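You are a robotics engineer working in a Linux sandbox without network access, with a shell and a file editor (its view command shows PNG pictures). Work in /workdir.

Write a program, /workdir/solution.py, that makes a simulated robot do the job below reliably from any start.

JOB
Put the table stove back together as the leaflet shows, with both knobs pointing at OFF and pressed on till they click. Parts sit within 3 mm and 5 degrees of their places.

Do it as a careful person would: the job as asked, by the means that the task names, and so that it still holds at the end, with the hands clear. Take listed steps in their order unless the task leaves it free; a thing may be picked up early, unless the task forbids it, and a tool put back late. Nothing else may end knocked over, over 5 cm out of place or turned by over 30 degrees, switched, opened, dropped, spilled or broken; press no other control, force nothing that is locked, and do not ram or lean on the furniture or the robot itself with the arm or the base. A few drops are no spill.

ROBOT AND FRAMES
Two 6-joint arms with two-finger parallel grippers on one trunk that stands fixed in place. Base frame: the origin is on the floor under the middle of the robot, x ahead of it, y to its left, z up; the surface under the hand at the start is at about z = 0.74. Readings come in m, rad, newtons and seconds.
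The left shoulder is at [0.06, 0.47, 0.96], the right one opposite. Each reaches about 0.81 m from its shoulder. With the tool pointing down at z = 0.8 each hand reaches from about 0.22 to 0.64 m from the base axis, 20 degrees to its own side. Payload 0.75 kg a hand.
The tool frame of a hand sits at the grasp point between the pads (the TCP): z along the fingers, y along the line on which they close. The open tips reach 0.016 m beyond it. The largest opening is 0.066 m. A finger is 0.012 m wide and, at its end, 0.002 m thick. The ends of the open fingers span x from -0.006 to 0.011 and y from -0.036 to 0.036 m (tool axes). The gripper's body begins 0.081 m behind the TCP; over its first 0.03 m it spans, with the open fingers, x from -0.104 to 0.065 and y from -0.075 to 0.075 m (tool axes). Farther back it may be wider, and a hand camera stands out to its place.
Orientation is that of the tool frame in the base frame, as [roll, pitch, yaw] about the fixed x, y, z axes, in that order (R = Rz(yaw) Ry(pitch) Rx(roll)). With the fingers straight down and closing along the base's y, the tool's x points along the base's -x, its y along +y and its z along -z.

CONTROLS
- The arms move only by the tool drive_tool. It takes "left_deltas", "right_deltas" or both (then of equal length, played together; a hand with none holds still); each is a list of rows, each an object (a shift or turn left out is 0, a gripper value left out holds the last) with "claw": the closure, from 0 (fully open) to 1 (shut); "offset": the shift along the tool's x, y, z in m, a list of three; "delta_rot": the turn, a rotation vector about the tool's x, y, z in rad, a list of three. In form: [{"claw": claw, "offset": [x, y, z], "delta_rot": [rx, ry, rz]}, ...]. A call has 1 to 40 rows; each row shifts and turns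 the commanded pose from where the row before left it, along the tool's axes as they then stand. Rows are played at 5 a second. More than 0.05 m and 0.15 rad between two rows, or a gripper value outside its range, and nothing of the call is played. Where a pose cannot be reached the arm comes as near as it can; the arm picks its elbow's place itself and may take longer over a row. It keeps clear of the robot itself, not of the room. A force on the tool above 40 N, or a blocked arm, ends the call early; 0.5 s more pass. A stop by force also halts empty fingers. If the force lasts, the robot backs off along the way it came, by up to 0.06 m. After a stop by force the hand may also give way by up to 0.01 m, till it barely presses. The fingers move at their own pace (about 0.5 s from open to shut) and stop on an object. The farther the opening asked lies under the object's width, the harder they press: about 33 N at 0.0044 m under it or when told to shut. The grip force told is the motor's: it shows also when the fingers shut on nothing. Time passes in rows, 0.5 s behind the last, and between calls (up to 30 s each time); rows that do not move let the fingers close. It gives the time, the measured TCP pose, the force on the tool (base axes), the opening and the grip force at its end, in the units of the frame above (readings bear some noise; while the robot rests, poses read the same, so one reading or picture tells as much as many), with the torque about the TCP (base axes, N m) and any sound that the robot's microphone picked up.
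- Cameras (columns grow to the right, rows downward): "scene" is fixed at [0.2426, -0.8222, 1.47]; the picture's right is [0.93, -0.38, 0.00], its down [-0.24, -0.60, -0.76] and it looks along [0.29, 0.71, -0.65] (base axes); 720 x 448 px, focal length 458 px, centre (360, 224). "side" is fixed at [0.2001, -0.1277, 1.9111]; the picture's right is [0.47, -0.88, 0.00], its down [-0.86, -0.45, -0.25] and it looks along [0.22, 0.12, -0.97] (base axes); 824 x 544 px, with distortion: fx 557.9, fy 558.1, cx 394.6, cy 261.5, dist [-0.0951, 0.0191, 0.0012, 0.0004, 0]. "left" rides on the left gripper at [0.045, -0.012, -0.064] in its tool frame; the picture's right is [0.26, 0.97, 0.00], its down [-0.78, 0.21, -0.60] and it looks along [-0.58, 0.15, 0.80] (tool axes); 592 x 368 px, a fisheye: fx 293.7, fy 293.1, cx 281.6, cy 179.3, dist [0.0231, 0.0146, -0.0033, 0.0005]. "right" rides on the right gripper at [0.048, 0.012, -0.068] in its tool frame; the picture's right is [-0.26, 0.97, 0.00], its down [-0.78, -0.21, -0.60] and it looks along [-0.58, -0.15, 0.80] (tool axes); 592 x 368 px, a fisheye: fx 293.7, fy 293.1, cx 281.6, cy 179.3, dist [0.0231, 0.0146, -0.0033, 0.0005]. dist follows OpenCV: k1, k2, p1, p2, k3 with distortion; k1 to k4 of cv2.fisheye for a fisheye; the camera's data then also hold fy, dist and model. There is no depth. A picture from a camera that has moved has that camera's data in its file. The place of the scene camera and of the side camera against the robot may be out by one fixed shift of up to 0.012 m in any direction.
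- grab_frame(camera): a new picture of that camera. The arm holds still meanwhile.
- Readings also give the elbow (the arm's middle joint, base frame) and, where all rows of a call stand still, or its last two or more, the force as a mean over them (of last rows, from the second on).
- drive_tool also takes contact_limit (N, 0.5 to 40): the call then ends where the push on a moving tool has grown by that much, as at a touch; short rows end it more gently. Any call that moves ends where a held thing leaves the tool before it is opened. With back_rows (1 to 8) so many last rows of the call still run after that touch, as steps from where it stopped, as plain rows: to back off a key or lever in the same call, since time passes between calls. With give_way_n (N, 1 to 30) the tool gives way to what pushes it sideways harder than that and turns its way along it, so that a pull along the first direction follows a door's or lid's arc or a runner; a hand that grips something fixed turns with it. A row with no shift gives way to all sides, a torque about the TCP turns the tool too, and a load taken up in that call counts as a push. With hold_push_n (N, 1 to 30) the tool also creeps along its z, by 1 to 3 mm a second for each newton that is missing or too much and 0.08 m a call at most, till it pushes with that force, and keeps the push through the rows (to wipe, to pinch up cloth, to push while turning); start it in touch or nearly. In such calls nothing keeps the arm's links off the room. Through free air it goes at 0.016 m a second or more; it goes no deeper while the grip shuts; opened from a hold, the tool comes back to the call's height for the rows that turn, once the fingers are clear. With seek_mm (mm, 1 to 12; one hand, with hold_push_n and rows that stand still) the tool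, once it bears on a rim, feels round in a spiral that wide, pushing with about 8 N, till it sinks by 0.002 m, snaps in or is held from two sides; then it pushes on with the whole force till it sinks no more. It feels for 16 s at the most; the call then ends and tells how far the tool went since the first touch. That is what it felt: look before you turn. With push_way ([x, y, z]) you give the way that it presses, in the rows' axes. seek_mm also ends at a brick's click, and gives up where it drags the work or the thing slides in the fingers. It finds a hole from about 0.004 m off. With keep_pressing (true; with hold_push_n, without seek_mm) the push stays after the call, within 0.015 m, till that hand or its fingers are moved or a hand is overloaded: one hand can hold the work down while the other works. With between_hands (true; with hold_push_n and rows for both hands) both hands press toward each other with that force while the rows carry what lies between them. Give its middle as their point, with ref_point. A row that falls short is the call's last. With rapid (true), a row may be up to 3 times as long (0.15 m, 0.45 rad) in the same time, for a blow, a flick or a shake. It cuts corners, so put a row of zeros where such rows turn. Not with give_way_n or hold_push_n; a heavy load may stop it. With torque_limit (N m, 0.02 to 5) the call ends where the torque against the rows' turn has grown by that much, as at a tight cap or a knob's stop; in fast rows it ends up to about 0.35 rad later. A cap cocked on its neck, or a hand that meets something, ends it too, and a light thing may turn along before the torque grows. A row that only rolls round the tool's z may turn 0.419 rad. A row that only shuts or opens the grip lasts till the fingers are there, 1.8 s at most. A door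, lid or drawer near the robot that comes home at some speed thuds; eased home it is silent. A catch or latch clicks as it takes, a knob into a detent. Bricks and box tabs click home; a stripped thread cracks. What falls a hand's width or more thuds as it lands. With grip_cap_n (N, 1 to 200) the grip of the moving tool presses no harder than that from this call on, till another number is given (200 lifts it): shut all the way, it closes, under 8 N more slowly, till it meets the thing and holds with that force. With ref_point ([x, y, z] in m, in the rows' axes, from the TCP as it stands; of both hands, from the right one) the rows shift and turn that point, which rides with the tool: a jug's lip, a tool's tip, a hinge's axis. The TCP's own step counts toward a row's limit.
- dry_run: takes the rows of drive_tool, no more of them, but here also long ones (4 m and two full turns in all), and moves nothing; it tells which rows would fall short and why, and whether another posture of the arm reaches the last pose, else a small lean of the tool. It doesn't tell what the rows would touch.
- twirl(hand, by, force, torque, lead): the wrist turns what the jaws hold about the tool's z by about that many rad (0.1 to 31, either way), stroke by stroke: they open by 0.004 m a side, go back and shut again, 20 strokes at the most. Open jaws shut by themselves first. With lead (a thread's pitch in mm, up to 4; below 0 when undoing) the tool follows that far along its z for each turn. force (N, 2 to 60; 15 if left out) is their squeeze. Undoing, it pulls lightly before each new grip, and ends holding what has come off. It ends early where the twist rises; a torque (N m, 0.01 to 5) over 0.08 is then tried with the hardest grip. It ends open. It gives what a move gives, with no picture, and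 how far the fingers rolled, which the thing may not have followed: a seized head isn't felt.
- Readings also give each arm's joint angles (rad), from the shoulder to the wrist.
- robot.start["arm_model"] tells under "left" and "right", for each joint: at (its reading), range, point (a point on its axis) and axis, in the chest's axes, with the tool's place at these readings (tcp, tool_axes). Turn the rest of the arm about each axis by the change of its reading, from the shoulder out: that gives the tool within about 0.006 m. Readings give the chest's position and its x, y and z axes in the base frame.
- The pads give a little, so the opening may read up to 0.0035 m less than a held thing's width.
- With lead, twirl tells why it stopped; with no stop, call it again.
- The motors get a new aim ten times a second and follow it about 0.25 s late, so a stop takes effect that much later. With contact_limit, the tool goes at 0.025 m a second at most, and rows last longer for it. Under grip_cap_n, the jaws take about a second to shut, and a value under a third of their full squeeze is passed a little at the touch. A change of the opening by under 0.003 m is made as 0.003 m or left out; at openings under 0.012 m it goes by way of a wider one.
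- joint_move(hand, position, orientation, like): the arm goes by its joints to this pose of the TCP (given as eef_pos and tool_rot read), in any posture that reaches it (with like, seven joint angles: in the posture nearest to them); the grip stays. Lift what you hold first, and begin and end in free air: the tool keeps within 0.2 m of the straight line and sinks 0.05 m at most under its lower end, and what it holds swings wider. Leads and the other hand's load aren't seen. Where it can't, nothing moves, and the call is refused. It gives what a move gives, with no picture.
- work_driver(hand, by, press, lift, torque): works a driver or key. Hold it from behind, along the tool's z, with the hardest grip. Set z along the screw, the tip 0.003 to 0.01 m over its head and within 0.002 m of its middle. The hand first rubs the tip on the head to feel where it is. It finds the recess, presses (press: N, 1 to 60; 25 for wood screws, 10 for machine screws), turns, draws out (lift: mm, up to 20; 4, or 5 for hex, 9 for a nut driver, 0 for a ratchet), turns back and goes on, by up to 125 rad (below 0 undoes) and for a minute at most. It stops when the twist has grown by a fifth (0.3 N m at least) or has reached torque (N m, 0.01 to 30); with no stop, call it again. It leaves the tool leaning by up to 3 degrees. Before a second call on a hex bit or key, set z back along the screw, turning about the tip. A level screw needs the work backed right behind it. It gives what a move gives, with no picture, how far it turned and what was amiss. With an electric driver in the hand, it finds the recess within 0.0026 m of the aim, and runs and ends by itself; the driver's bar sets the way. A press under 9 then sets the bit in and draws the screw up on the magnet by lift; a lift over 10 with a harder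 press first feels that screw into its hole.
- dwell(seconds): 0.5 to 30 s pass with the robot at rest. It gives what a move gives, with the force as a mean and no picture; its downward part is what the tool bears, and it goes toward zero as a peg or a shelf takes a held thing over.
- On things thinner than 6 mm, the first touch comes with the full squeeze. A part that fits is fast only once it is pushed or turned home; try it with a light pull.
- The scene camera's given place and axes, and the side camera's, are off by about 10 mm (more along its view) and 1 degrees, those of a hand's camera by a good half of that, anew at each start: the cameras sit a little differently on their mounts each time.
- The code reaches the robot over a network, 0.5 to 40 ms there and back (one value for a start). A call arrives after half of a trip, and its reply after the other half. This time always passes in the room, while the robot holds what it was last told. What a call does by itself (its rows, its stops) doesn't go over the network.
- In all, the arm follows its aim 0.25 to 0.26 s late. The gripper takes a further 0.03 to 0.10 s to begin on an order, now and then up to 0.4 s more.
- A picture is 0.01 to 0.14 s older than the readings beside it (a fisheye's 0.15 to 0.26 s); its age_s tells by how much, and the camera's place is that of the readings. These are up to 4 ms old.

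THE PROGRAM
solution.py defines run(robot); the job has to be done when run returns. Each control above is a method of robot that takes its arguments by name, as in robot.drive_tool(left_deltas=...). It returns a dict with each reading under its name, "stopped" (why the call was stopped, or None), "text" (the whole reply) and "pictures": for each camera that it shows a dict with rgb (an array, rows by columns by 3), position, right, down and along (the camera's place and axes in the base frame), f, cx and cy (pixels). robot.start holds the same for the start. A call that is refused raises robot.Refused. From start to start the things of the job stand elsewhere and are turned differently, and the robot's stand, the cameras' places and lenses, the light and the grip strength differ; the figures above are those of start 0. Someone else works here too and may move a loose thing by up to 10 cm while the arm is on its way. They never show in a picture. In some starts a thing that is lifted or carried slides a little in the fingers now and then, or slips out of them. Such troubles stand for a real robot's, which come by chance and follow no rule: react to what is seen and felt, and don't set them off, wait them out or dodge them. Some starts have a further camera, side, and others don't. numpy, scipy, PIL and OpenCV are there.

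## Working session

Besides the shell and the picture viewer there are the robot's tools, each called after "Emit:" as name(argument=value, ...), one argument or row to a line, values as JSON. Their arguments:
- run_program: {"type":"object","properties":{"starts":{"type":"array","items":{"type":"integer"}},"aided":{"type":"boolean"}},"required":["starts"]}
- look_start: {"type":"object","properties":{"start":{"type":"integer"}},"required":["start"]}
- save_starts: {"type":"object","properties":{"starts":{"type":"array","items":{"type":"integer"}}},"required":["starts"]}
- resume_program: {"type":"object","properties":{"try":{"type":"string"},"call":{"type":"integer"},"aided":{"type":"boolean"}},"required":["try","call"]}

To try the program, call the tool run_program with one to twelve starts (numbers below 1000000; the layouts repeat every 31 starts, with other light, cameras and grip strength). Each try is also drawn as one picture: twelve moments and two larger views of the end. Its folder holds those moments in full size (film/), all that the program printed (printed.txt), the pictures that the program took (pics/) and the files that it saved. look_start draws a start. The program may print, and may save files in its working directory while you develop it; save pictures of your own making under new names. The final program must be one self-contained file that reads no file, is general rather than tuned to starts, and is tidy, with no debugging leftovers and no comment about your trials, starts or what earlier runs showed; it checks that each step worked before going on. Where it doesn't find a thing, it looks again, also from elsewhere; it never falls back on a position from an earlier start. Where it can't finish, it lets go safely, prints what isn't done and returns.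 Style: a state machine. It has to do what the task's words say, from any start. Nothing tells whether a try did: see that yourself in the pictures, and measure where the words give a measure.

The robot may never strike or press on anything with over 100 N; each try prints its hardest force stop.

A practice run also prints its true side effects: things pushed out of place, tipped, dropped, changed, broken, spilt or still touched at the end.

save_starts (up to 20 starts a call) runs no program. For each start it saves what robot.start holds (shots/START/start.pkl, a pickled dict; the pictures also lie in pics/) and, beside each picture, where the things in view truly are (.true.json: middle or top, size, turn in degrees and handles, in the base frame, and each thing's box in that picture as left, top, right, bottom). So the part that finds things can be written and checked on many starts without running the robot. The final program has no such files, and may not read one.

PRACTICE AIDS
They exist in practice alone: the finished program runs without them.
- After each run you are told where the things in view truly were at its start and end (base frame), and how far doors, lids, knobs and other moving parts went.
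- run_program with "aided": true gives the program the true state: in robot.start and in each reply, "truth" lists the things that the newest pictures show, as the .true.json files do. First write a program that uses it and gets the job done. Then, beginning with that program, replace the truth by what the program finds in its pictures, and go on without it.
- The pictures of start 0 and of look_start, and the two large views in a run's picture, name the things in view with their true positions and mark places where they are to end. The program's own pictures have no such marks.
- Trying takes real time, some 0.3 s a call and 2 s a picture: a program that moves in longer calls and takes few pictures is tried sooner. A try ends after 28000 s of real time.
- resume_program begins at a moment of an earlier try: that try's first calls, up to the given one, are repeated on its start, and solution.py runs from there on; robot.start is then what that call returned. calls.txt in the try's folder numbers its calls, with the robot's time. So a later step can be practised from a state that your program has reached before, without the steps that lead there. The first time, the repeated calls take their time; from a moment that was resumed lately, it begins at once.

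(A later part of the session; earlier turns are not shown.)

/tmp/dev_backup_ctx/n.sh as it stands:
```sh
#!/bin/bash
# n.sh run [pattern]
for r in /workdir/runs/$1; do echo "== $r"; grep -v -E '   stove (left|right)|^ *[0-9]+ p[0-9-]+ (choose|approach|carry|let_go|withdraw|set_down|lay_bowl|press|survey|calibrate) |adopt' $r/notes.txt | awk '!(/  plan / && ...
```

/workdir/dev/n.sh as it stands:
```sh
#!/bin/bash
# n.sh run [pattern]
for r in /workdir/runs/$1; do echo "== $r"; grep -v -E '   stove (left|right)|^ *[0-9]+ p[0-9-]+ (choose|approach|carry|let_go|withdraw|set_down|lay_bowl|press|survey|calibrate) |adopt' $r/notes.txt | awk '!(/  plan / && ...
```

```bash
cd /workdir/dev; cat p7_find.py; cat /tmp/w.py; cat x12.py; cat mk14.py; cat mk.sh
```

```text
# ---------------------------------------------------------------------------
# Finding the stove, and the arms' errors from pictures of it
# ---------------------------------------------------------------------------

def search_stove(view, shape, guess, reach, turn):
    """The best fit of the stove within that reach and turn of a guess."""
    step = max(0.005, reach / 30)
    places = grid(guess, span(reach, step), span(reach, step), yaws=span(turn, 2.5 * DEG))
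    outline = [column[::2] for column in shape.outline(view, guess)]
    starts = peaks(places, view.scan(outline, places, 4), 5, 0.012)
    fits = [fit([view], shape, place, 0.03, 0.07, (16, 12, 9, 7, 5, 3, 2, 2)) for place in starts]
    return max(fits, key=lambda found: found.met, default=Fit(guess))


def level_stove(views, shape, guesses):
    """The level stove, near one of the guesses, that suits the views best."""
    fits = [fit(views, shape, pose([*guess[:2, 3], STOVE_Z], rot_z(yaw_of(guess))), (0.01, 0.01, 0.0002),
                (0.0002, 0.0002, 0.03), (8, 6, 4, 3, 2)) for guess in guesses]
    best = max(fits, key=lambda found: found.met * (found.quality > 0.55))
    return best.place if best.quality > 0.55 else guesses[0]


def calibrate(arms, sightings, stove):
    """Sets the arms' errors so that all sightings (arm, joints, stove from the camera, its information)
    agree on one level stove, and gives that stove."""
    size = len(ERROR_SIZES)
    state = np.concatenate([arm.errors for arm in arms] + [stove[:2, 3], [yaw_of(stove)]])
    stiffness = np.concatenate([1 / ERROR_SIZES ** 2 for _ in arms] + [np.zeros(3)])

    def adopt(values):
        for k, arm in enumerate(arms):
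            arm.set_errors(values[k * size:(k + 1) * size])
        place = pose([*values[-3:-1], STOVE_Z], rot_z(values[-1]))
        return place, np.array([difference(place, arm.tool_at(joints) @ arm.mount @ seen)
                                for arm, joints, seen, _ in sightings])

    floor = np.diag([0.0004 ** 2] * 3 + [0.001 ** 2] * 3)
    weights = np.array([np.linalg.inv(0.5 * np.linalg.inv(sighting[3] + np.eye(6)) + floor) for sighting in sightings])
    trust = np.ones(len(sightings))
    for _ in range(5):
        misses = adopt(state)[1]
        gains = np.stack([adopt(state + 1e-6 * e)[1] - misses for e in np.eye(len(state))], -1) / 1e-6
        weighted = gains.swapaxes(1, 2) @ weights * trust[:, None, None]
        state = state - np.linalg.solve((weighted @ gains).sum(0) + np.diag(stiffness + 1e-6),
                                        (weighted @ misses[..., None]).sum(0)[:, 0] + stiffness * state)
        stove, misses = adopt(state)
        squares = np.einsum('ni,nij,nj->n', misses, weights, misses)
        trust = 1 / (1 + squares / 40)
    return stove


# ---------------------------------------------------------------------------
# Finding the parts
# ---------------------------------------------------------------------------

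def likely_places(views, shape, guesses, reach, step, rises=(0,)):
    """Places round the guesses, with their quick scores in the views."""
    places, scores = [], []
    for guess in guesses:
        places.append(grid(guess, span(reach, step), span(reach, step), rises))
        scores.append(np.zeros(len(places[-1])))
        for view in views:
            blur = min(max(round(0.6 * step * view.focal[0] / norm(guess[:3, 3] - view.camera[:3, 3])), 1.5), 4)
            outline = shape.outline(view, guess)
            outline = [column[::1 + len(column) // 70] for column in outline]
            scores[-1] += np.maximum(view.scan(outline, places[-1], blur), 0) * view.tint(shape, places[-1])
    return np.concatenate(places), np.concatenate(scores)


def best_fit(views, shape, guesses, reach, step, rises=(0,), shift=0.004, turn=0.08):
    """The best fit of the shape within that reach of one of the guesses."""
    places, scores = likely_places(views, shape, guesses, reach, step, rises)
    each = len(places) // len(guesses)
    tops = [first + scores[first:first + each].argmax() for first in range(0, len(places), each)]
    tops = tops[:1] + sorted(tops[1:], key=lambda k: -scores[k])[:3]
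    starts = list(places[tops]) + peaks(places, scores, 3, 2 * step)[1:]
    tilt = min(turn, shape.most_tilt)
    fits = [fit(views, shape, start, shift, (tilt, tilt, turn), (7, 5, 4, 3, 2, 2)) for start in starts]
    for found in fits:
        found.score *= np.mean([view.tint(shape, found.place[None]) for view in views])
    strains = [8 * abs(found.place[2, 3] - start[2, 3]) + 0.2 * norm(found.place[:3, 2] - start[:3, 2])
               for found, start in zip(fits, starts)]
    return fits[np.argmax([found.score - strain for found, strain in zip(fits, strains)])]


def ground(stove, point):
    """The spot under a point, on the stove or else between table and board."""
    x, y, _ = apply(inverse(stove), point)
    return np.array([*point[:2], STOVE_Z if abs(x) < 0.13 and abs(y) < 0.235 else (TABLE_Z + BOARD_Z) / 2])


def over_well(stove, point):
    return any(norm(apply(inverse(stove), point)[:2] - np.array(well) * MM) < 0.06 for well in WELLS.values())


def at_bare_well(views, stove, place):
    """Whether the place is at a well that shows its dark rim, which a bowl there would hide."""
    wells = [stove @ pose([x * MM, y * MM, 0]) for x, y in WELLS.values()]
    return any(norm((place - well)[:2, 3]) < 0.04 and fit(views, well_shape(), well, 0.0015, 0.004).quality > 0.85
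               for well in wells)


def seeing(views, kind, place):
    """The views that show most of a part at that place, the nearest first."""
    hull = apply(place, kind.hull)
    distances = [norm(view.camera[:3, 3] - place[:3, 3]) for view in views]
    return [views[k] for k in np.argsort(distances)
            if distances[k] < 0.42 and views[k].sees(views[k].project(hull)).mean() > 0.5][:3]


def sightings(views, kind, stove):
    """The fits of a kind of part on and round the stove, wherever the views may show one."""
    tile, found = 0.06, []
    spots = [ground(stove, place[:3, 3]) for place in grid(stove, span(0.6, tile), span(0.6, tile))]
    spots = [spot for spot in spots if min(norm((spot - shoulder)[:2]) for shoulder in SHOULDERS.values()) < 0.82
             and 0.18 < spot[0] and abs(apply(inverse(stove), spot)[1]) < 0.62]
    for view in views:
        guesses = [pose(spot) for spot in spots if seeing([view], kind, pose(spot))]
        if not guesses:
            continue
        for seed in peaks(*likely_places([view], kind.shape, guesses, tile / 2, 0.004), 3, 1.2 * kind.radius):
            if all(norm((seed[:3, 3] - other.place[:3, 3])[:2]) > 0.012 or other.score < 0.6 for other in found):
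                postures, around = kind.postures(seed[:3, 3]), 0.021 if len(kind.tilts) > 1 else 0.009
                first = best_fit([view], kind.shape, postures, around, 0.003, turn=0.15)
                if first.score > 0.4 and (kind.family != 'cap' or view.faces(first.place) > 0.3):
                    found.append(closer_fit(seeing(views, kind, first.place) or [view], kind, stove, first.place))
    return found


def closer_fit(views, kind, stove, guess):
    """The best fit of a part close to a guess, resting in whichever way."""
    spot, upturned = ground(stove, apply(guess, kind.middle)), kind.family == 'cap' and tilt_of(guess) > 90 * DEG
    guesses = [guess] + ([kind.resting(spot, rot_y(math.pi))] if upturned else kind.postures(spot))
    found = best_fit(views, kind.shape, guesses, 0.008, 0.002, (-0.003, 0.003), 0.005, 0.12)
    if kind is SUPPORT:
        turned = [found.place @ pose(axes=rot_z(yaw)) for yaw in np.arange(0, kind.repeat, 2 * DEG)]
        found = max(found, best_fit(views, kind.shape, turned, 0, 0.002), key=lambda found: found.score)
    return found


def convinces(view, kind, found):
    """Whether the fit in a close view can be trusted. A knob has to show its pointer."""
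    return found.score > 0.33 and found.quality > 0.5 and (
        kind is not KNOB or fit([view], pointer_shape(), found.place, 0.0005, 0.01, (2,)).met > 8)


def leaning_fit(views, kind, stove, point):
    """The best fit of a leaning part: a cap anywhere near the point, a wide part at the stove's side next to it.

    A bowl may be perched there, above the table, on the stove's edge and a pan support."""
    if kind.family == 'cap':
        headings, tilts, reach, step = range(0, 360, 30), (15, 45, 60, 75), 0.1, 0.004
    else:
        x, y, _ = apply(inverse(stove), point)
        point = apply(stove, [x, math.copysign(0.295, y), 0])
        headings, tilts, reach, step = range(0, 360, 15), range(15, 56, 8), 0.066, 0.006
    slants = [(yaw_of(stove) + heading * DEG, tilt * DEG) for heading in headings for tilt in tilts]
    guesses = [guess for guess in kind.postures(ground(stove, point), slants)
               if max(view.faces(guess) for view in views) > 0.3]
    first = best_fit(views, kind.shape, guesses, reach, step, (0, 0.012, 0.024) if kind is BOWL else (0,), turn=0.15)
    found = closer_fit(views, kind, stove, first.place)
    return found if kind.family == 'cap' or found.met * found.quality > 100 else Fit(found.place)


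def fit_in_bowl(views, kind, stove):
    """The best fit of a cap that lies in a bowl or leans on the burner, by the edges that it shows either way up.

    The bowl mirrors it, so its rim need not be darker than what is behind it."""
    guesses = []
    for well, heading in itertools.product(WELLS.values(), np.arange(0, 360, 10) * DEG):
        floor = apply(stove, [*np.array(well) * MM, BOWL.seat + BOWL_WALL[0, 0]])
        spot = floor - (kind.radius + 0.017) * rot_z(heading)[:, 0]
        guesses += kind.postures(spot, [(heading, 16 * DEG), (heading + math.pi, 50 * DEG)])
    found = best_fit(views, cap_shape(kind.radius / MM, ANY), guesses @ CAP_OVER, 0.004, 0.002, (-0.003, 0), 0.002)
    found.place = found.place @ CAP_OVER
    return found


def side_up(view, kind, found):
    """The fit, but upside down for a cap that shows the rim of its spigot: a sharp edge on much of a circle."""
    if kind.family != 'cap' or tilt_of(found.place) > 90 * DEG:
        return found
    over, spokes = found.place @ CAP_OVER, np.array([rot_z(k * math.pi / 48)[:, 0] for k in range(96)])
    face = np.zeros(view.clear.shape, np.uint8)
    border = view.project(apply(over, (kind.radius - 0.0025) * spokes + 0.0065 * UP))
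    cv2.fillConvexPoly(face, np.rint(border).astype(np.int32), 1)
    shades = np.where(face & view.clear, np.log(view.image.mean(-1) + 10), np.nan).astype(np.float32)
    across = span(2, 0.5)
    rings = (11.7 + across[:, None, None]) * MM * spokes
    pixels = view.project(carried(grid(over, span(0.004, 0.0005), span(0.004, 0.0005)), rings.reshape(-1, 3)))
    arcs = cv2.remap(shades, pixels.astype(np.float32), None, cv2.INTER_LINEAR).reshape(-1, len(across), 12, 8).mean(-1)
    smooth = np.vander(across, 3)
    sharpness = np.nan_to_num((arcs - smooth @ np.linalg.pinv(smooth) @ arcs).std(1))
    note(f'  spigot {np.sort(sharpness)[:, 7].max() * 100:.2f}')  #dbg
    return fit([view], kind.shape, over, 0.002, 0.05, (3, 2)) if np.sort(sharpness)[:, 7].max() > 0.02 else found


def fit_in_hand(view, kind, tool, held):
    """The best fit of a held part, which may have slid down, swung or shifted along the pads since it was seen."""
    expected, best, most = tool @ inverse(held), None, -math.inf
    swings, turn = ((0,), 0.015) if kind.family in ('cap', 'knob') else ((0, -8, 8, -18, 18), 0.035)
    droops, shift, doubt = ((0, -5, 5), 0.002, 5) if kind is BOWL else ((0,), 0.0013, 10)
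    asides = {BOWL: (0, -5, 5, -10, 10), KNOB: (0, -4, 4)}.get(kind, (0,))
    for slide, swung, droop, aside in itertools.product((0, 3, 6, 10), swings, droops, asides):
        slip = pose(PAD + [aside * MM, 0, 0], rot_x(droop * DEG) @ rot_y(swung * DEG)) @ pose(-PAD)
        start = shifted(tool @ slip @ inverse(held), -slide * MM * UP)
        found = fit([view], kind.shape, start, shift, turn, (7, 5, 3, 2))
        step = difference(expected @ pose(kind.middle), found.place @ pose(kind.middle))
        worth = found.score - doubt * norm(step[:3]) - 0.25 * norm(step[3:5])
        if worth > most:
            best, most = found, worth
    return best


def bowl_offset(view, part, stove):
    """How far a bowl in its well is from the jet's axis, or None where the view does not show both."""
    def near(shape, place, rise, turn):
        return max((fit([view], shape, start, (0.003, 0.003, rise), turn, (5, 4, 3, 2, 2))
                    for start in grid(place, span(0.002, 0.002), span(0.002, 0.002))), key=lambda found: found.met)

    bowl = near(BOWL.shape, part.seat(stove), 0.0015, 0.002)
    jet = near(jet_shape(part.side), pose(bowl.place[:3, 3] - BOWL.seat * UP), 1e-5, 1e-5)
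    note(f'  bowl q{bowl.quality:.2f}/{bowl.met} jet q{jet.quality:.2f}/{jet.met}', (bowl.place[:3, 3] - jet.place[:3, 3])[:2] * 1000, (jet.place[:3, 3] + BOWL.seat * UP - part.seat(stove)[:3, 3]) * 1000, true_of(JOB[0], view, BOWL, part.seat(stove))); keep(view, BOWL, bowl.place, 'bowl')  #dbg
    if bowl.quality > 0.5 and jet.quality > 0.5 and jet.met > 7:
        return (bowl.place[:3, 3] - jet.place[:3, 3]) * [1, 1, 0]
    return None


def overlap(kind, place, other):
    """Whether a part of that kind at that place would stand where another part stands."""
    if other.place is None or other.seated and kind.family != other.kind.family:
        return False
    apart = norm((apply(place, kind.middle) - apply(other.place, other.kind.middle))[:2])
    if SUPPORT in (kind, other.kind) and min(kind.radius, other.kind.radius) < 0.04:
        return False
    return apart < 0.7 * (kind.radius + other.kind.radius)
import sys,glob,cv2,numpy as np
fs=sorted(glob.glob(f'/workdir/runs/{sys.argv[1]}/pics/*.png')); ims=[]
for i in map(int,sys.argv[2:]):
    im=cv2.imread(fs[i]); cv2.putText(im,f'{i} '+fs[i].split('/')[-1],(5,20),0,.6,(0,255,0),2); ims.append(cv2.resize(im,(592,368)))
while len(ims)%2: ims.append(0*ims[0])
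cv2.imwrite('/tmp/a.png',np.vstack([np.hstack(ims[i:i+2]) for i in range(0,len(ims),2)]))

# test: resume 071_start200 at 154: left bowl seated, right bowl has just slipped
class Proxy:
    def __init__(s, robot):
        s.r = robot; first = robot.dwell(seconds=0.5); SLIP.append(np.array(first['right_eef_pos']))
        robot.drive_tool(right_deltas=[{'claw': 0}]); st = dict(robot.dwell(seconds=0.5))
        st['pictures'] = {n: robot.grab_frame(camera=n)['pictures'][n] for n in SHOULDERS}; s.start = st
    def __getattr__(s, k): return getattr(s.r, k)
SLIP = []
_run, _shape, _survey, _choose = run, stove_shape, Job.survey, Job.choose
def stove_shape(filled=None): return _shape(['left'] if filled is None else filled)
def survey(self):
    p = self.room.parts[0]; p.place, p.seated, p.centred = p.seat(self.room.stove), True, True
    _survey(self)
    self.room.parts[1].place, self.room.parts[1].last_seen = None, SLIP[0]; note('slip at', SLIP[0] * 1000)
    return self.choose
Job.survey = survey
def choose(self):
    if all(p.seated and p.centred for p in self.room.parts[:2]) or self.room.parts[1].tries >= TRIES: return None
    return _choose(self)
Job.choose = choose
TRIES = 4
def run(robot): _run(Proxy(robot))
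import pickle,sys,re
run,idx,variants=sys.argv[1],int(sys.argv[2]),sys.argv[3]
L=pickle.load(open(f'/workdir/runs/{run}/log.pkl','rb'))
src=open('x13.py').read(); body=src[src.index('def slide_bowl'):].replace('(COUNT[\'n\'] + COUNT[\'slides\']) % 2',f'int("{variants}"[COUNT["slides"] - 1])')
open('x14.py','w').write(f'''
# test: resume with a wedged bowl
ARMS = { {n:[x.tolist() for x in v] for n,v in L['arms'].items()} }
STOVE = {L['pics'][-1]['stove'].tolist() if 0 else L['pics'][24]['stove'].tolist()}
COUNT = dict(slides=0)
class Proxy:
    def __init__(s, robot):
        s.r = robot; st = dict(robot.dwell(seconds=0.5))
        st['pictures'] = {{n: robot.grab_frame(camera=n)['pictures'][n] for n in SHOULDERS}}; s.start = st
    def __getattr__(s, k): return getattr(s.r, k)
def calibrate_(self):
    for a in self.arms:
        e, m, t = map(np.array, ARMS[a.name]); a.set_errors(e); a.mount, a.told_mount = m, t; a.read(self.robot.dwell(seconds=0.5))
    self.room.stove, self.room.stove_known = np.array(STOVE), True
    for p in self.room.parts[:{idx}]: p.place, p.seated, p.centred = p.seat(self.room.stove), True, True
    p = self.room.parts[{idx}]; p.last_seen = p.seat(self.room.stove)[:3, 3]
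    return self.choose
Job.calibrate = calibrate_
_choose, _run = Job.choose, run
def choose(self):
    p = self.room.parts[{idx}]
    if p.seated or p.tries >= {len(variants)}: note('RESULT', p.seated, COUNT); return None
    return _choose(self)
Job.choose = choose
def run(robot): _run(Proxy(robot))
'''+body)
#!/bin/bash
# mk.sh dev | final [extra files]
cd /workdir/dev; M="p1_geom.py p2_shape.py p3_view.py p4_things.py p5_arm.py p6_room.py p7_find.py p8_job.py"
if [ "$1" = final ]; then cat p0_head.py $M | grep -v '#dbg$' > ../solution.py; else shift; cat $M hooks.py "$@" > ../solution.py; fi
python -m py_compile ../solution.py
```

```bash
cd /workdir/dev; cat p6_room.py
```

```text
# ---------------------------------------------------------------------------
# The room: what stands where, and ways for the hands that keep clear of it
# ---------------------------------------------------------------------------

BODY_POINTS = np.array([(x, y, z) for z in (-81, -111) for x in np.linspace(-104, 65, 8)
                        for y in np.linspace(-75, 75, 7) if z == -81 or abs(y) == 75 or x in (-104, 65)]
                       + [(x, y, z) for x, z in ((38, -72), (58, -57)) for y in (-25, 0, 25)]
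                       + [(45 * math.cos(k), 45 * math.sin(k), z) for z in (-155, -200) for k in range(6)]) * MM
GAZE_START, GAZE = np.array([0.0475, 0, -0.0675]), unit(np.array([-0.5, 0, 0.87]))
BACK = pose([0, 0, -0.022])
SHUT_TIPS = np.concatenate([finger_corners(0, side, np.arange(16, 0, -0.25) * MM).reshape(-1, 3) for side in (1, -1)])
# Ways through the air, low ones first: the least height, and the wrist's reach halfway (None: by the hand's home)
WAYS = [*itertools.product((0, 0.85, 0.86, 0.875, 0.89, 0.905, 0.92, 0.96, 1.0), (0.7, 0.53, 0.45)),
        (0.92, None), (1.0, None), (1.05, None)]
# Free spots on the left half of the stove: to stand a lying part up, and to turn an upturned one over
STANDS, TURNING_STANDS = [(-0.1, 0.19), (-0.1, 0.125)], [(-0.072, 0.17), (-0.072, 0.125)]


def finger_points(opening):
    depths = np.array([16, 10, 3, -5, -14, -24, -36, -50, -64]) * MM
    return np.concatenate([finger_corners(opening, side, depths).reshape(-1, 3) for side in (1, -1)])


def hand_points(opening):
    return np.vstack([BODY_POINTS, finger_points(opening)])


def carried(tools, points):
    """The points as each of the tool poses carries them."""
    return points @ tools[..., :3, :3].swapaxes(-1, -2) + tools[..., None, :3, 3]


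def distance_to(frame, points, low, high, radius=None):
    """How far the points are from a box, or from a cylinder between two heights; below 0 inside it."""
    local = apply(inverse(frame), points)
    if radius is None:
        beyond = np.maximum(np.array(low) - local, local - np.array(high))
    else:
        beyond = np.stack([np.hypot(local[..., 0], local[..., 1]) - radius,
                           np.maximum(low - local[..., 2], local[..., 2] - high)], -1)
    return np.linalg.norm(np.maximum(beyond, 0), axis=-1) + np.minimum(beyond.max(-1), 0)


def room_in_bowl(points):
    """How far points in a seated bowl's frame are from its floor, its wall and the jet in its middle."""
    (floor, narrow), (height, wide), _ = BOWL_WALL
    slope = math.atan2(height - floor, wide - narrow)
    above, out = points[..., 2] - floor, np.hypot(points[..., 0], points[..., 1])
    return np.min([above, above * math.cos(slope) - (out - narrow) * math.sin(slope), out - 0.01], 0)


def shortage(value, wanted, least):
    """A cost: 0 from the wanted value on, 1 at the least that will do, and very high below that."""
    share = np.maximum(wanted - value, 0) / (wanted - least)
    return share ** 2 + 100 * np.maximum(share - 1, 0)


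def pokes(arm, point):
    """Tool poses that bring the lowest corner of the shut fingers to the point."""
    x, y, _ = point - SHOULDERS[arm.name]
    tools = np.array([pose(axes=tool_axes(math.atan2(y, x) + heading, lean))
                      for heading in span(45 * DEG, 15 * DEG) for lean in np.arange(0, 56, 5) * DEG])
    tips = carried(tools, SHUT_TIPS)
    tools[:, :3, 3] = point - tips[range(len(tools)), tips[..., 2].argmin(1)]
    return tools


def driven_to(tools, seat, way):
    """How far along the way, from its seat, the shut fingers inside a bowl make it stand at least."""
    points = carried(tools, SHUT_TIPS) - seat[:3, 3]
    radii = np.interp(points[..., 2], *BOWL_WALL.T, right=1)
    return (points @ way - np.sqrt(np.maximum(radii ** 2 - (points @ np.cross(UP, way)) ** 2, 0))).max(-1)


class Plan:
    """The arm for a part, its tool in the part's frame, and that frame where it is taken and where it goes."""

    def __init__(self, cost, arm, kind, grasp, start, goal, final):
        self.cost, self.arm = cost, arm
        self.take, self.hold, self.give = kind.takes[grasp], kind.holds[grasp], kind.gives[grasp]
        self.start, self.goal, self.final = start, goal, final
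        self.mouth = STOVE_Z + kind.mouth if final else goal[2, 3]


class Room:
    def __init__(self):
        self.stove, self.stove_known = pose([0.58, 0, STOVE_Z]), False
        self.parts = parts_in_order()

    def move_stove(self, stove):
        """The stove stands elsewhere now, and the parts in their seats with it."""
        for part in self.parts:
            if part.seated:
                part.place = stove @ inverse(self.stove) @ part.place
        self.stove = stove

    def gaps(self, points, ignored=None, into_wells=False):
        """How far sets of points stay from the stove, its leaflet, the robot's deck and the parts."""
        half = apply(inverse(self.stove), points)
        half[..., 1] = abs(half[..., 1])
        from_well = half - np.array([*WELLS['left'], 0]) * MM
        hollow = room_in_bowl(from_well - BOWL.seat * UP) if into_wells else -math.inf
        gaps = [np.maximum(distance_to(self.stove, points, (-0.131, -0.236, -0.1), (0.131, 0.236, 0)), hollow),
                distance_to(self.stove, points, (0.16, -0.23, -0.1), (0.5, 0.23, 0.2)),
                distance_to(pose(np.array([*LUG, 0]) * MM), abs(from_well), 0, 0.007, 0.008),
                distance_to(pose(np.array([*SPINDLES['left'], 0]) * MM), half, 0, 0.016, 0.004),
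                distance_to(pose(), points, (-1, -1, 0), (0.18, 1, 0.835))]
        for part in self.parts:
            if part.place is not None and part is not ignored:
                gap = distance_to(part.place, points, 0, part.kind.height, part.kind.radius)
                gaps.append(np.maximum(gap, hollow) if part.kind is BOWL and part.seated else gap)
        return np.min([gap.min(-1) for gap in gaps], 0)

    def clearance(self, points, ignored=None):
        """The same with the boards, and with what may lie on the table beyond them."""
        beyond = abs(apply(inverse(self.stove), points)[..., 1]) - 0.52
        floor = BOARD_Z + np.clip(beyond, 0, 0.045)
        return np.minimum(self.gaps(points, ignored), (points[..., 2] - floor).min(-1))

    def gaze(self, arm, aim, heading, lean, distance):
        """A safe pose near the wished one from which the hand's camera looks at the aim."""
        turns, leans = span(60 * DEG, 15 * DEG), np.arange(-10, 61, 5) * DEG
        wishes = np.array(list(itertools.product(turns, leans, (0, 0.03, 0.07))))
        tools = np.array([pose(aim, tool_axes(heading + turn, tilt)) @ pose(-GAZE_START - (distance + farther) * GAZE)
                          for turn, tilt, farther in wishes])
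        costs = (abs(wishes - [0, lean, 0]) @ [1, 2, 5] + 3 * shortage(arm.freedom(tools), 0.25, 0.03)
                 + 3 * shortage(self.clearance(carried(tools, hand_points(FULL_OPENING))), 0.045, 0.025))
        return tools[costs.argmin()] if costs.min() < 8 else None

    def route(self, arm, target, load):
        """The joint angles to pass on the first of the ways to the target that keeps hand and load clear."""
        points = np.vstack([hand_points(arm.opening), load])
        ends = np.array([arm.tool, target])
        at_ends = self.clearance(carried(ends, points))
        best, most = None, 0.002
        for height, reach in WAYS:
            first, last = (arm.drawn_in(shifted(end, max(height - end[2, 3], 0) * UP), max(norm(arm.wrist(end)), 0.595))
                           for end in ends)
            halfway = arm.tool_at(arm.joints_for(np.array([first, last])).mean(0))
            if reach is None:
                middle = [arm.home]
            else:
                middle = [arm.drawn_in(halfway, reach)] if norm(arm.wrist(halfway)) > reach else []
            stops = np.clip(arm.joints_for(np.array([first, *middle, last, target])), JOINT_LOW, JOINT_HIGH)
            tools = np.array([arm.tool_at(a + share * (b - a)) for a, b in zip([arm.joints, *stops], stops)
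                              for share in np.linspace(0, 1, 2 + int(abs(b - a).max() / 0.04))])
            from_ends = np.linalg.norm(tools[:, None, :3, 3] - ends[:, :3, 3], axis=2)
            unavoidable = (at_ends - 0.003 + 0.25 * from_ends).min(1)
            rooms = self.clearance(carried(tools, points))
            room = rooms[rooms < unavoidable].min(initial=0.02)
            if room >= 0.02:
                return stops
            if room > most:
                best, most = stops, room + 0.002
        return best

    def hand_cost(self, arm, tools, part):
        """How awkward the tool poses are for the arm, and how near its body comes to things."""
        joints = arm.joints_for(tools)
        return (shortage(arm.freedom(tools), 0.4, 0.0) + shortage(arm.freedom(tools @ BACK), 0.3, 0.0)
                + shortage(arm.freedom(pose(0.025 * UP) @ tools), 0.1, 0.0)
                + 0.1 * abs(joints[..., 3]) + 0.04 * abs(joints[..., 5])
                + shortage(self.clearance(carried(tools, BODY_POINTS), part), 0.03, 0.002))

    def take_cost(self, arm, part, starts):
        """The cost of each grasp on the part, for each of the frames by which it may be taken."""
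        kind = part.kind
        tools = starts @ kind.takes[:, None]
        fingers = carried(tools, finger_points(kind.opening))
        floor = apply(part.place, kind.hull)[:, 2].min()
        return (self.hand_cost(arm, tools, part) + shortage(self.gaps(fingers, part, True), 0.012, -0.002)
                + shortage(fingers[..., 2].min(-1) - floor, 0.002, -0.001) + 2 * starts[:, 2, 1] ** 2)

    def way_out(self, part):
        """The first shift of a part in hand: up, and, where it has fallen into a bowl, from under the burner's head."""
        for burner in self.parts:
            if burner.seated and burner.kind.family == 'burner' and part.kind is not SUPPORT:
                apart = (apply(part.place, part.kind.middle) - burner.place[:3, 3]) * [1, 1, 0]
                under = burner.kind.radius + part.kind.radius + 0.003 - norm(apart)
                if 0 < under < 0.02:
                    return 0.012 * UP + under * unit(apart)
        return 0.012 * UP

    def push(self, arm, part, offset):
        """The way in which to push a bowl that is so far off its seat, and the tool's pose at the end of the push."""
        seat, pushes = part.seat(self.stove), []
        for turn in span(45 * DEG, 15 * DEG):
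            way = rot_z(turn) @ unit(-offset)
            tools = pokes(arm, seat[:3, 3] + 0.055 * way + 0.014 * UP)
            tools[:, :3, 3] -= driven_to(tools, seat, way)[:, None] * way
            costs = (self.hand_cost(arm, tools, part) + shortage(arm.freedom(pose(-0.012 * way) @ tools), 0.1, 0.0)
                     + 4 * turn ** 2 + 700 * abs(driven_to(pose(0.001 * UP) @ tools, seat, way)))
            pushes.append((costs.min(), way, tools[costs.argmin()]))
        cost, way, tool = min(pushes, key=lambda push: push[0])
        note(f'  push cost {cost:.1f} lean {tilt_of(-tool)/DEG:.0f} way', way[:2] * 10)  #dbg
        return (way, tool) if cost < 8 else None

    def goals(self, part):
        """The frames in which the part may be set down, with their costs: its seat, or a free spot on the stove."""
        seats = part.seat(self.stove) @ (TURNS_BETWEEN_LUGS if part.kind is BOWL else part.kind.turns)
        goals = [(seats, 0, True)]
        if part.kind in BURNERS.values():
            goals += [(seats @ pose(rise * UP), 100 * rise, True) for rise in (0.009, 0.017)]
        if part.kind in CAPS.values():
            goals += [(seats @ pose(tilt * part.kind.radius * UP, rot_y(-tilt)), 15 * tilt, True)
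                      for tilt in (5 * DEG, 10 * DEG)]
        if tilt_of(part.start()) > (38 if part.kind in CAPS.values() else 120) * DEG:
            goals = self.stands(part, TURNING_STANDS, [math.pi], 4)
            for tilt in part.kind.righted:
                goals += self.stands(part, TURNING_STANDS, [tilt, -tilt], tilt)
        elif tilt_of(part.start()) > 35 * DEG:
            goals += self.stands(part, STANDS, [0], 0.5)
        return goals

    def stands(self, part, spots, tilts, cost):
        """The free spots on the part's side of the stove as goals, at which it is tilted in one of these ways.

        A burner on its side is hard to take again if its head points away from the arm."""
        kind, goals = part.kind, []
        for x, y in spots:
            stand = self.stove @ pose([x, y if part.side == 'left' else -y, 0])
            if self.gaps(apply(stand, kind.hull) + 0.03 * UP, part) > 0.02:
                frames = np.concatenate([stand @ ALL_TURNS @ kind.resting(np.zeros(3), rot_y(tilt)) for tilt in tilts])
                outward = unit((stand[:3, 3] - SHOULDERS[part.side]) * [1, 1, 0])
                away = np.maximum(frames[:, :3, 2] @ outward, 0) * (kind.family == 'burner')
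                goals.append((frames, cost + 3 * (0.19 - y) + 4 * away ** 2, False))
        return goals

    def plan(self, arms, part, near=None):
        """The best way to take the part and set it down: unlike those that failed, and with a tool pose like near."""
        kind, plans = part.kind, []
        starts = part.start() @ kind.turns

        def unlike(tool):
            return np.linalg.norm((starts @ kind.takes[:, None] - tool)[..., :3, :3], axis=(2, 3))

        liking = (sum(np.maximum(1 - unlike(tool), 0) for _, tool in part.failures[-3:])
                  + (0 if near is None else 0.3 * unlike(near)))
        for arm in arms:
            takes = self.take_cost(arm, part, starts) + (0 if arm.name == part.side else 0.3)
            for goals, extra, final in self.goals(part) if takes.min() < 5 else ():
                gives = self.hand_cost(arm, goals @ kind.gives[:, None], part) + extra
                costs = takes + (kind.costs * (1 if final else 0.3) + gives.min(1))[:, None]
                costs = np.where(costs < 13, costs + liking, math.inf)
                k, turn = np.unravel_index(costs.argmin(), costs.shape)
                plans.append(Plan(costs[k, turn], arm, kind, k, starts[turn], goals[gives[k].argmin()], final))
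        return min((plan for plan in plans if plan.cost < math.inf), key=lambda plan: plan.cost, default=None)
```

```bash
cd /workdir/runs; ls 083_start227 083_start231; ls 083_start227/pics | wc -l; ls 083_start231/pics | wc -l; cat 083_start227/printed.txt; cat 083_start231/printed.txt; wc -l 083_start2{27,31}/calls.txt; head -5 083_start227/calls.txt | cut -c1-200
```

```text
083_start227:
calls.txt
film
film.png
pics
printed.txt
solution.py

083_start231:
calls.txt
film
film.png
pics
printed.txt
solution.py
98
146
not done: the left small burner is not in its place
not done: the right large burner is not in its place
not done: the left small cap is not in its place
not done: the right large cap is not in its place
not done: the left pan support is not in its place
not done: the right pan support is not in its place
not done: the left knob is not in its place
not done: the right knob is not in its place
right large cap: stopped in row 5 (right hand): the held thing left the tool; the commanded pose is now the measured one
not done: the right large cap is not in its place
not done: the left pan support is not in its place
not done: the right pan support is not in its place
not done: the left knob is not in its place
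not done: the right knob is not in its place
  380 083_start227/calls.txt
  466 083_start231/calls.txt
  846 total
1 6.6 s drive_tool
2 9.4 s drive_tool
3 10.3 s drive_tool
4 12.5 s drive_tool
5 13.5 s drive_tool
```

```bash
cd /workdir/runs; ls 083_start227/pics/*.png | xargs -n1 basename | cat -n | paste - - - -; ls 083_start231/pics/*.png | xargs -n1 basename | cat -n | paste - - - -; cat 083_start231/pics/$(ls 083_start231/pics | grep json | tail -1); cd ../dev; ./n.sh '084_start227' | sed -n 1,140p | cut -c1-200
```

```text
     1	000_left.png	     2	000_right.png	     3	000_scene.png	     4	000_side.png
     5	009_left.png	     6	015_left.png	     7	021_left.png	     8	027_left.png
     9	033_left.png	    10	042_right.png	    11	048_right.png	    12	054_right.png
    13	060_right.png	    14	066_right.png	    15	071_right.png	    16	076_right.png
    17	081_right.png	    18	085_right.png	    19	090_right.png	    20	098_left.png
    21	102_left.png	    22	107_left.png	    23	111_left.png	    24	116_left.png
    25	122_left.png	    26	136_left.png	    27	144_left.png	    28	156_left.png
    29	162_left.png	    30	170_right.png	    31	180_right.png	    32	187_right.png
    33	199_right.png	    34	205_right.png	    35	222_right.png	    36	230_left.png
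    37	240_left.png	    38	249_left.png	    39	269_left.png	    40	297_left.png
    41	335_left.png	    42	339_left.png	    43	346_left.png	    44	351_left.png
    45	355_left.png	    46	361_left.png	    47	375_left.png	    48	383_left.png
    49	396_left.png			
     1	000_left.png	     2	000_right.png	     3	000_scene.png	     4	000_side.png
     5	009_left.png	     6	015_left.png	     7	021_left.png	     8	027_left.png
     9	033_left.png	    10	042_right.png	    11	048_right.png	    12	054_right.png
    13	060_right.png	    14	066_right.png	    15	071_right.png	    16	076_right.png
    17	080_right.png	    18	085_right.png	    19	090_right.png	    20	097_left.png
    21	101_left.png	    22	106_left.png	    23	110_left.png	    24	115_left.png
    25	121_left.png	    26	130_left.png	    27	138_left.png	    28	154_left.png
    29	159_left.png	    30	167_right.png	    31	173_right.png	    32	177_right.png
    33	183_right.png	    34	192_right.png	    35	198_right.png	    36	211_right.png
    37	217_right.png	    38	236_right.png	    39	244_left.png	    40	254_left.png
    41	262_left.png	    42	287_left.png	    43	295_right.png	    44	305_right.png
    45	312_right.png	    46	338_right.png	    47	345_left.png	    48	355_left.png
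    49	361_left.png	    50	377_left.png	    51	384_right.png	    52	394_right.png
    53	402_right.png	    54	406_right.png	    55	412_right.png	    56	416_right.png
    57	421_right.png	    58	426_right.png	    59	431_right.png	    60	438_left.png
    61	443_left.png	    62	450_right.png	    63	458_left.png	    64	462_left.png
    65	469_right.png	    66	473_right.png	    67	479_right.png	    68	484_right.png
    69	490_right.png	    70	494_right.png	    71	500_right.png	    72	505_right.png
    73	509_right.png			
{"position": [0.4714, -0.2882, 1.0], "right": [-0.7967, 0.6044, 0.0048], "down": [0.4397, 0.5741, 0.6908], "along": [0.4147, 0.5524, -0.723], "f": 293.7, "cx": 281.6, "cy": 179.3, "fy": 293.1, "dist": [0.0231, 0.0146, -0.0033, 0.0005], "model": "fisheye", "age_s": 0.201}== /workdir/runs/084_start227
p21 plan left cost 0.86 lean 25>40 final True
p22 pre left drip bowl s0.74 q0.85/90 at [-133.7 390.1 -50.4] tilt 0 moved [0.4 0.8 -0.]
p22 take left drip bowl
p22 closed 11.7 30 [-0.2 -0.2 0.9]
p23 load w 5.1 29N q0.76/65 [4.9 -1.5 1.3 3.6 8.8] TRUE [2.5 -1. -0.1] tilt 27 yaw 0 z -33
p24 load w 5.3 29N q0.69/59 [-0.8 -1.6 -0.8 5.4 -1.4] TRUE [1.4 -1.4 -1.1] tilt 13 yaw -73 z 10
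p24 stove q0.82/28 [0.6 -0.1 0.7]
p24 end miss [-1. 0.2 -0.1] w 5.5 far [0.8 -0.6 0.]
p24 release F [7.7 -6.5 1.8] [-5.1 3.5 4.5] [16.4 -11.7 -2.]
p25 stove q0.90/152 [0.6 0.3 0.9]
p25 after q0.84/109 [0.8 -0.4 0.4] tilt 0.2 yaw -120.0 TRUE [1.8 -1.4 -0.7] tilt 0 yaw -75 z -17
p25 check_bowl left drip bowl
p26 bowl q0.86/120 jet q1.00/22 [1.5 -0.9] [-1.1 0.2 0.2] TRUE [1.8 -1.4 -0.7] tilt 0 yaw -75 z -17
p26 push cost 1.9 lean 45 way [-8.7 5.]
p26 push_bowl left drip bowl
p26 pushing -0.9 -9.9 0.8 [2.6 -2.4 -2.7]
p26 check_bowl left drip bowl
p27 bowl q0.86/123 jet q1.00/22 [-0.8 -0.] [-0.9 0.3 0.2] TRUE [-0.2 -0.4 -0.7] tilt 0 yaw -75 z -17
p27 plan right cost 0.13 lean 25>35 final True
p28 pre right drip bowl s0.69 q0.80/82 at [-182.5 -434.7 -51.1] tilt 0 moved [0.2 0.7 -0.4]
p28 plan right cost 0.14 lean 25>35 final True
p28 take right drip bowl
p28 closed 12.8 29 [-0. 0.3 -0.]
p29 load w 5.9 29N q0.68/54 [-0.3 -1.1 1. -3.5 -71.4] TRUE [1.1 -0.3 0.9] tilt 28 yaw 85 z -19
p30 load w 5.9 29N q0.72/57 [0.2 0.3 0.4 1.6 3.1] TRUE [0.8 0.7 -0.1] tilt 19 yaw -176 z 14
p30 stove q1.00/16 [0.5 -0.6 -1.1]
p30 end miss [0.8 -1.1 0.5] w 7.7 far [1. 0. 0.]
p30 release F [-2.5 -1.4 3.9] [-0.1 -1.6 6.1] [11.4 5.1 -1.4]
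p31 stove q0.91/107 [-0.4 -0.4 0.1]
p31 after q0.80/107 [2.8 -0.2 -0.2] tilt 0.1 yaw -90.0 TRUE [3.8 0.4 -0.7] tilt 0 yaw -176 z -17
p31 check_bowl right drip bowl
p32 bowl q0.75/103 jet q0.91/20 [2.8 -0.] [-0.5 -0.3 0.5] TRUE [3.8 0.4 -0.7] tilt 0 yaw -176 z -17
p32 push cost 0.6 lean 20 way [-10. 0.]
p32 push_bowl right drip bowl
p32 pushing -0.9 -9.0 -4.5 -2.6 -1.4 [1.2 -0.6 0.3]
p32 check_bowl right drip bowl
p33 bowl q0.76/104 jet q0.91/20 [-0.1 0.5] [-0.2 -0.4 0.4] TRUE [0.8 0.4 -0.7] tilt 0 yaw -176 z -17
p33 plan left cost 5.42 lean 60>60 final True
p34 pre left small burner s0.69 q0.84/59 at [-231.1 234.6 -48.1] tilt 0 moved [0.7 -1.6 -0.6]
p34 plan left cost 5.45 lean 60>60 final True
p34 take left small burner
p34 closed 44.7 29 [-0.7 -0. -1.]
p35 load w 45.1 13N q0.93/66 [-1.3 -1.3 0.4 0.8 -2.] TRUE [1.5 -0.8 0.4] tilt 0 yaw 179 z -25
p36 load w 44.7 28N q0.77/51 [0.5 1.1 0.3 1.3 4.6] TRUE [1. 0.5 -1.4] tilt 1 yaw -121 z 18
p36 stove q0.74/35 [0.4 -0.5 0.3]
p36 down [-0. -0.2 -1.7] (1.2,-1.5,15.2)F3 (-0.6,0.0,10.1)F4 (-1.1,-0.9,3.1)F3 (0.4,-0.8,2.4)F2
p36 rest [-1. -0.4 1.9]
p37 stove q0.79/44 [0.2 0.2 -0.1]
p37 after q0.94/29 [4.3 -3.2 -1.6] tilt 0.7 yaw -40.0 TRUE [0.8 -0.4 -0.5] tilt 0 yaw -120 z -23
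p37 NO PLAN
p37 find left small burner
p39 plan right cost 0.61 lean 30>30 final True
p40 pre right large burner s0.59 q0.73/48 at [-206.7 -202.2 -40.6] tilt 0 moved [0.9 -0.6 -0.8]
p40 take right large burner
p40 closed 57.2 29 [0.1 1. 0.4]
p41 load w 57.4 12N q0.75/46 [-0.3 0.3 0.5 11.6 8.5] TRUE [-0.3 0.5 0.1] tilt 0 yaw 44 z -16
p42 load w 57.2 28N q0.87/53 [-0.3 -0.1 0.1 -0.8 -3.6] TRUE [0.9 0.5 -0.2] tilt 0 yaw 144 z 16
p42 stove q1.00/8 [-0.4 0.5 0.6]
p42 down [-0.2 -0.1 0.1] (-0.4,0.2,22.5)F1 (0.0,0.1,21.3)F2 (0.1,-1.0,15.8)F2 (-1.4,-1.4,10.0)F1 (-0.6,-0.9,4.2)F2 (-0.6,-0.7,0.7)F2
p42 rest [0.4 -0.4 0.3]
p43 stove q1.00/18 [-0.3 -0.3 0.1]
p43 after q0.88/52 [1.3 0.5 0.] tilt 0.2 yaw 19.9 TRUE [0.8 0.4 -0.5] tilt 0 yaw 145 z -23
p43 plan left cost 5.41 lean 55>60 final True
p44 spigot 0.00
p44 pre left small cap s0.65 q0.78/57 at [-229.9 120.6 -54.5] tilt 1 moved [1. 0.1 -0.9]
p44 plan left cost 5.47 lean 55>60 final True
p44 take left small cap
p44 closed 44.7 29 [0.7 -0.1 -1.]
p45 load w 44.9 12N q0.54/29 [0.1 0.2 1.6 3.7 -9.7] TRUE [0.2 -1.6 1.3] tilt 0 yaw -154 z -18
p46 load w 44.7 28N q0.58/31 [1. 0.4 -0.5 7.8 14.3] TRUE [0.4 0.4 -0.] tilt 4 yaw -104 z 30
p46 stove q0.93/25 [0.1 -0.4 0.2]
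p46 down [-0.3 0.2 0.7] (-0.4,0.7,2.8)F3 (0.4,-1.1,0.3)F3
p46 rest [-0.2 -0.6 -0.1]
p47 spigot 0.07
p47 stove q0.91/31 [-0.1 0.1 -0.]
p47 after q0.79/58 [-0.3 -1. -0.5] tilt 0.2 yaw -40.0 TRUE [-0.2 -0.4 -0.] tilt 0 yaw -104 z 11
p47 plan right cost 0.61 lean 30>30 final True
p48 spigot 0.33
p48 pre right large cap s0.47 q0.72/52 at [-141.5 -302.3 -53.7] tilt 1 moved [0.1 0.1 -0.1]
p48 take right large cap
p48 closed 56.5 29 [-0.2 -0.3 -0.7]
p49 load w 57.0 13N q0.57/34 [-0.7 -0. -0.2 -6. 0.2] TRUE [1.3 1.2 0.8] tilt 0 yaw 81 z -16
p50 load w 56.5 28N q0.75/44 [0. 0. 0.1 -1.2 -0.5] TRUE [0.7 0.2 -0.4] tilt 0 yaw 11 z 35
p50 stove q0.88/7 [0.1 0. 0.3]
p50 down [0. 0.5 0.] (-1.1,-0.5,1.4)F1
p50 rest [0.4 0.5 1.7]
p51 spigot 0.86
p51 stove q1.00/22 [-0.3 -0.1 0.1]
p51 after q0.91/48 [0.7 1.1 -0.1] tilt 0.8 yaw 19.9 TRUE [0.8 1.4 -0.] tilt 0 yaw 11 z 11
p51 plan left cost 2.04 lean 40>40 final True
p52 pre left pan support s0.81 q0.89/124 at [80.3 474. -41.6] tilt 4 moved [-0.2 0.4 0.1]
p52 plan left cost 2.03 lean 40>40 final True
p52 take left pan support
p52 closed 4.6 29 [2.4 -0.3 2.9]
p53 load w 4.6 30N q0.96/87 [-0.2 0.3 0.3 -5.2 -0.2] TRUE [1.1 -0.9 -0.8] tilt 5 yaw 164 z -31
p54 load w 4.6 30N q0.92/81 [0. -0.2 1.7 -1.8 -33.9] TRUE [0.3 1. -1.7] tilt 3 yaw 135 z 28
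p54 stove q0.98/64 [0.2 -1.3 0.6]
p54 TROUBLE out of reach
p54 recover left pan support
p54 put_back left pan support
p54 TROUBLE out of reach
p54 let_down left pan support
p54 recover left pan support
p54 find left pan support
p56 plan left cost 1.44 lean 52>50 final True
p57 pre left pan support s0.77 q0.84/133 at [32.7 120.7 24.3] tilt 3 moved [-0.2 1. 0.1]
p57 plan left cost 1.43 lean 52>50 final True
p57 take left pan support
p57 closed 4.6 29 [-0.2 -0.3 0.9]
p58 load w 4.6 29N q0.91/103 [-0.3 0.1 -0.4 6.3 2.6] TRUE [1.5 -0.1 -1.2] tilt 2 yaw 136 z 30
p59 load w 4.6 29N q0.92/104 [0.1 0.2 0.3 2.1 0.1] TRUE [1. -0.7 -0.7] tilt 0 yaw 135 z 29
p59 stove q0.83/62 [-0.1 -0.1 0.2]
p59 down [-0.4 0.2 -0.3] (-0.8,0.9,4.7)F2 (-0.2,0.3,1.6)F3
p59 rest [-0.2 0.3 1.6]
p60 stove q0.81/70 [-0.2 0.5 0.2]
p60 after q0.86/136 [0. 0.1 0.8] tilt 0.3 yaw -45.0 TRUE [0.8 0.6 -0.] tilt 0 yaw 135 z 0
p60 plan right cost 0.50 lean 25>25 final True
p61 pre right pan support s0.72 q0.81/96 at [37.5 -365.8 -39.5] tilt 0 moved [-0.4 -0.4 0.4]
p61 take right pan support
p61 closed 4.6 29 [0.3 0.5 -0.3]
p62 load w 4.6 29N q0.78/58 [-0. -0.6 0.2 -5.6 -11.6] TRUE [0.5 0.7 -2.1] tilt 1 yaw 45 z -25
p63 load w 4.6 29N q0.87/65 [-0.1 0.2 -0.1 0.6 6.5] TRUE [1.5 0.6 -1.2] tilt 1 yaw 45 z 18
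p63 stove q0.89/56 [-0.5 -0.3 0.6]
p63 down [-0.3 -0.5 -0.8] (-1.2,-1.3,5.0)F-0 (2.0,0.1,2.1)F2
p63 rest [-1. -0.4 1.6]
p64 stove q0.90/79 [-0.4 -0.1 0.1]
p64 after q0.74/107 [-0.4 -0.8 0.8] tilt 0.3 yaw 46.3 TRUE [-0.2 0.4 -0.] tilt 0 yaw 46 z 0
p64 plan right cost 0.97 lean 25>25 final True
p65 pre left knob s0.63 q0.74/62 at [-194.7 30.7 -46.5] tilt 0 moved [1.4 -0.3 -0.8]
p65 plan right cost 1.09 lean 25>25 final True
p65 take left knob
p65 closed 7.9 30 [-0.6 -0.4 0.4]
p66 load w 8.4 12N q0.69/48 [0.2 0.3 1. 7.6 -2.6] TRUE [-0.2 0.4 0.2] tilt 0 yaw -36 z -19
p67 load w 7.9 29N q0.82/55 [0.7 -0.3 -0.4 5.7 1.5] TRUE [0.2 0.8 0.2] tilt 0 yaw 0 z 33
p67 stove q0.94/45 [1. -0.4 0.6]
p67 down [-0.4 -0.3 1.3] (-0.4,-0.3,10.2)F-1 (-0.2,-0.3,6.5)F2 (-0.4,-0.1,3.4)F3 (0.3,-0.1,0.5)F3
p67 !! right None snap
p67 press 16 [-5.2 -2.7 18.] True [0.4 0.9 -1.5] [-0.1 -0.8 -0.1] elbow 0.73
p67 !! right stopped in row 3 (right hand): the force on the tool changed by as much as was asked; the commanded pose now lies on the row's line, as far along as the tool got None
```

```bash
cd /workdir/dev; python /tmp/w.py 083_start227 35 36 37 38 39 40 41 42; cp /tmp/a.png /tmp/a1.png; python /tmp/w.py 083_start227 43 44 45 46 47 48; cp /tmp/a.png /tmp/a2.png; sed -n '200,380p' ../runs/083_start227/calls.txt | awk '{printf "%s %s %s | ", $1,$2,substr($4,1,5)}'
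```

```text
200 337.5 drive | 201 339.2 drive | 202 340.4 drive | 203 341.8 drive | 204 343.1 drive | 205 344.9 drive | 206 346.6 drive | 207 347.6 dwell | 208 347.7 grab_ | 209 350.0 drive | 210 352.7 drive | 211 356.2 drive | 212 357.6 drive | 213 358.7 drive | 214 360.0 drive | 215 361.0 dwell | 216 361.0 grab_ | 217 362.6 drive | 218 363.7 drive | 219 365.1 drive | 220 366.4 drive | 221 367.8 drive | 222 369.1 drive | 223 370.5 drive | 224 371.8 drive | 225 373.2 drive | 226 374.5 drive | 227 375.9 drive | 228 388.4 drive | 229 390.2 drive | 230 391.4 drive | 231 392.3 drive | 232 393.0 drive | 233 394.1 dwell | 234 394.1 grab_ | 235 395.8 drive | 236 397.0 drive | 237 398.1 drive | 238 399.3 drive | 239 400.4 drive | 240 401.6 drive | 241 402.7 drive | 242 403.9 drive | 243 405.0 drive | 244 406.2 drive | 245 407.4 drive | 246 408.7 drive | 247 410.1 drive | 248 411.4 drive | 249 412.8 drive | 250 414.1 drive | 251 415.4 drive | 252 416.8 drive | 253 418.1 drive | 254 419.5 drive | 255 432.1 drive | 256 433.8 drive | 257 435.0 drive | 258 435.7 drive | 259 436.8 dwell | 260 436.8 grab_ | 261 438.3 drive | 262 439.4 drive | 263 440.6 drive | 264 441.8 drive | 265 442.9 drive | 266 444.1 drive | 267 445.2 drive | 268 446.4 drive | 269 447.5 drive | 270 448.7 drive | 271 449.8 drive | 272 451.2 drive | 273 452.5 drive | 274 453.9 drive | 275 466.4 drive | 276 468.2 drive | 277 469.7 drive | 278 471.4 drive | 279 475.0 drive | 280 477.5 drive | 281 479.3 drive | 282 480.2 drive | 283 481.4 drive | 284 482.5 drive | 285 483.7 drive | 286 484.8 drive | 287 486.0 drive | 288 487.1 drive | 289 488.3 drive | 290 489.2 drive | 291 491.2 drive | 292 492.1 drive | 293 496.2 drive | 294 497.1 drive | 295 498.2 dwell | 296 498.2 grab_ | 297 502.9 drive | 298 503.9 drive | 299 504.9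 dwell | 300 505.0 grab_ | 301 511.7 drive | 302 519.4 drive | 303 520.7 drive | 304 521.7 drive | 305 522.7 dwell | 306 522.8 grab_ | 307 524.0 drive | 308 528.1 drive | 309 529.0 drive | 310 530.1 dwell | 311 530.1 grab_ | 312 534.8 drive | 313 535.8 drive | 314 536.8 dwell | 315 536.8 grab_ | 316 542.0 drive | 317 546.0 drive | 318 546.9 drive | 319 548.0 dwell | 320 548.0 grab_ | 321 551.1 drive | 322 552.3 drive | 323 554.0 drive | 324 555.2 drive | 325 556.4 drive | 326 557.5 drive | 327 558.7 drive | 328 559.8 drive | 329 561.3 drive | 330 562.5 drive | 331 564.3 drive | 332 566.0 drive | 333 567.1 dwell | 334 567.1 grab_ | 335 569.8 drive | 336 575.0 drive | 337 576.7 drive | 338 577.7 drive | 339 579.0 drive | 340 580.0 dwell | 341 580.0 grab_ | 342 581.5 drive | 343 582.7 drive | 344 583.8 drive | 345 585.0 drive | 346 586.1 drive | 347 587.5 drive | 348 588.8 drive | 349 601.4 drive | 350 603.1 drive | 351 604.3 drive | 352 605.0 drive | 353 606.1 dwell | 354 606.1 grab_ | 355 607.4 drive | 356 608.5 drive | 357 609.9 drive | 358 611.2 drive | 359 612.6 drive | 360 613.9 drive | 361 626.5 drive | 362 628.2 drive | 363 630.0 drive | 364 632.2 drive | 365 637.4 drive | 366 639.5 drive | 367 640.5 drive | 368 641.6 drive | 369 642.8 drive | 370 643.9 drive | 371 645.1 drive | 372 646.2 drive | 373 647.4 drive | 374 648.5 drive | 375 649.3 drive | 376 651.2 drive | 377 657.6 drive | 378 658.7 drive | 379 659.7 drive | 380 660.6 drive | 
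```

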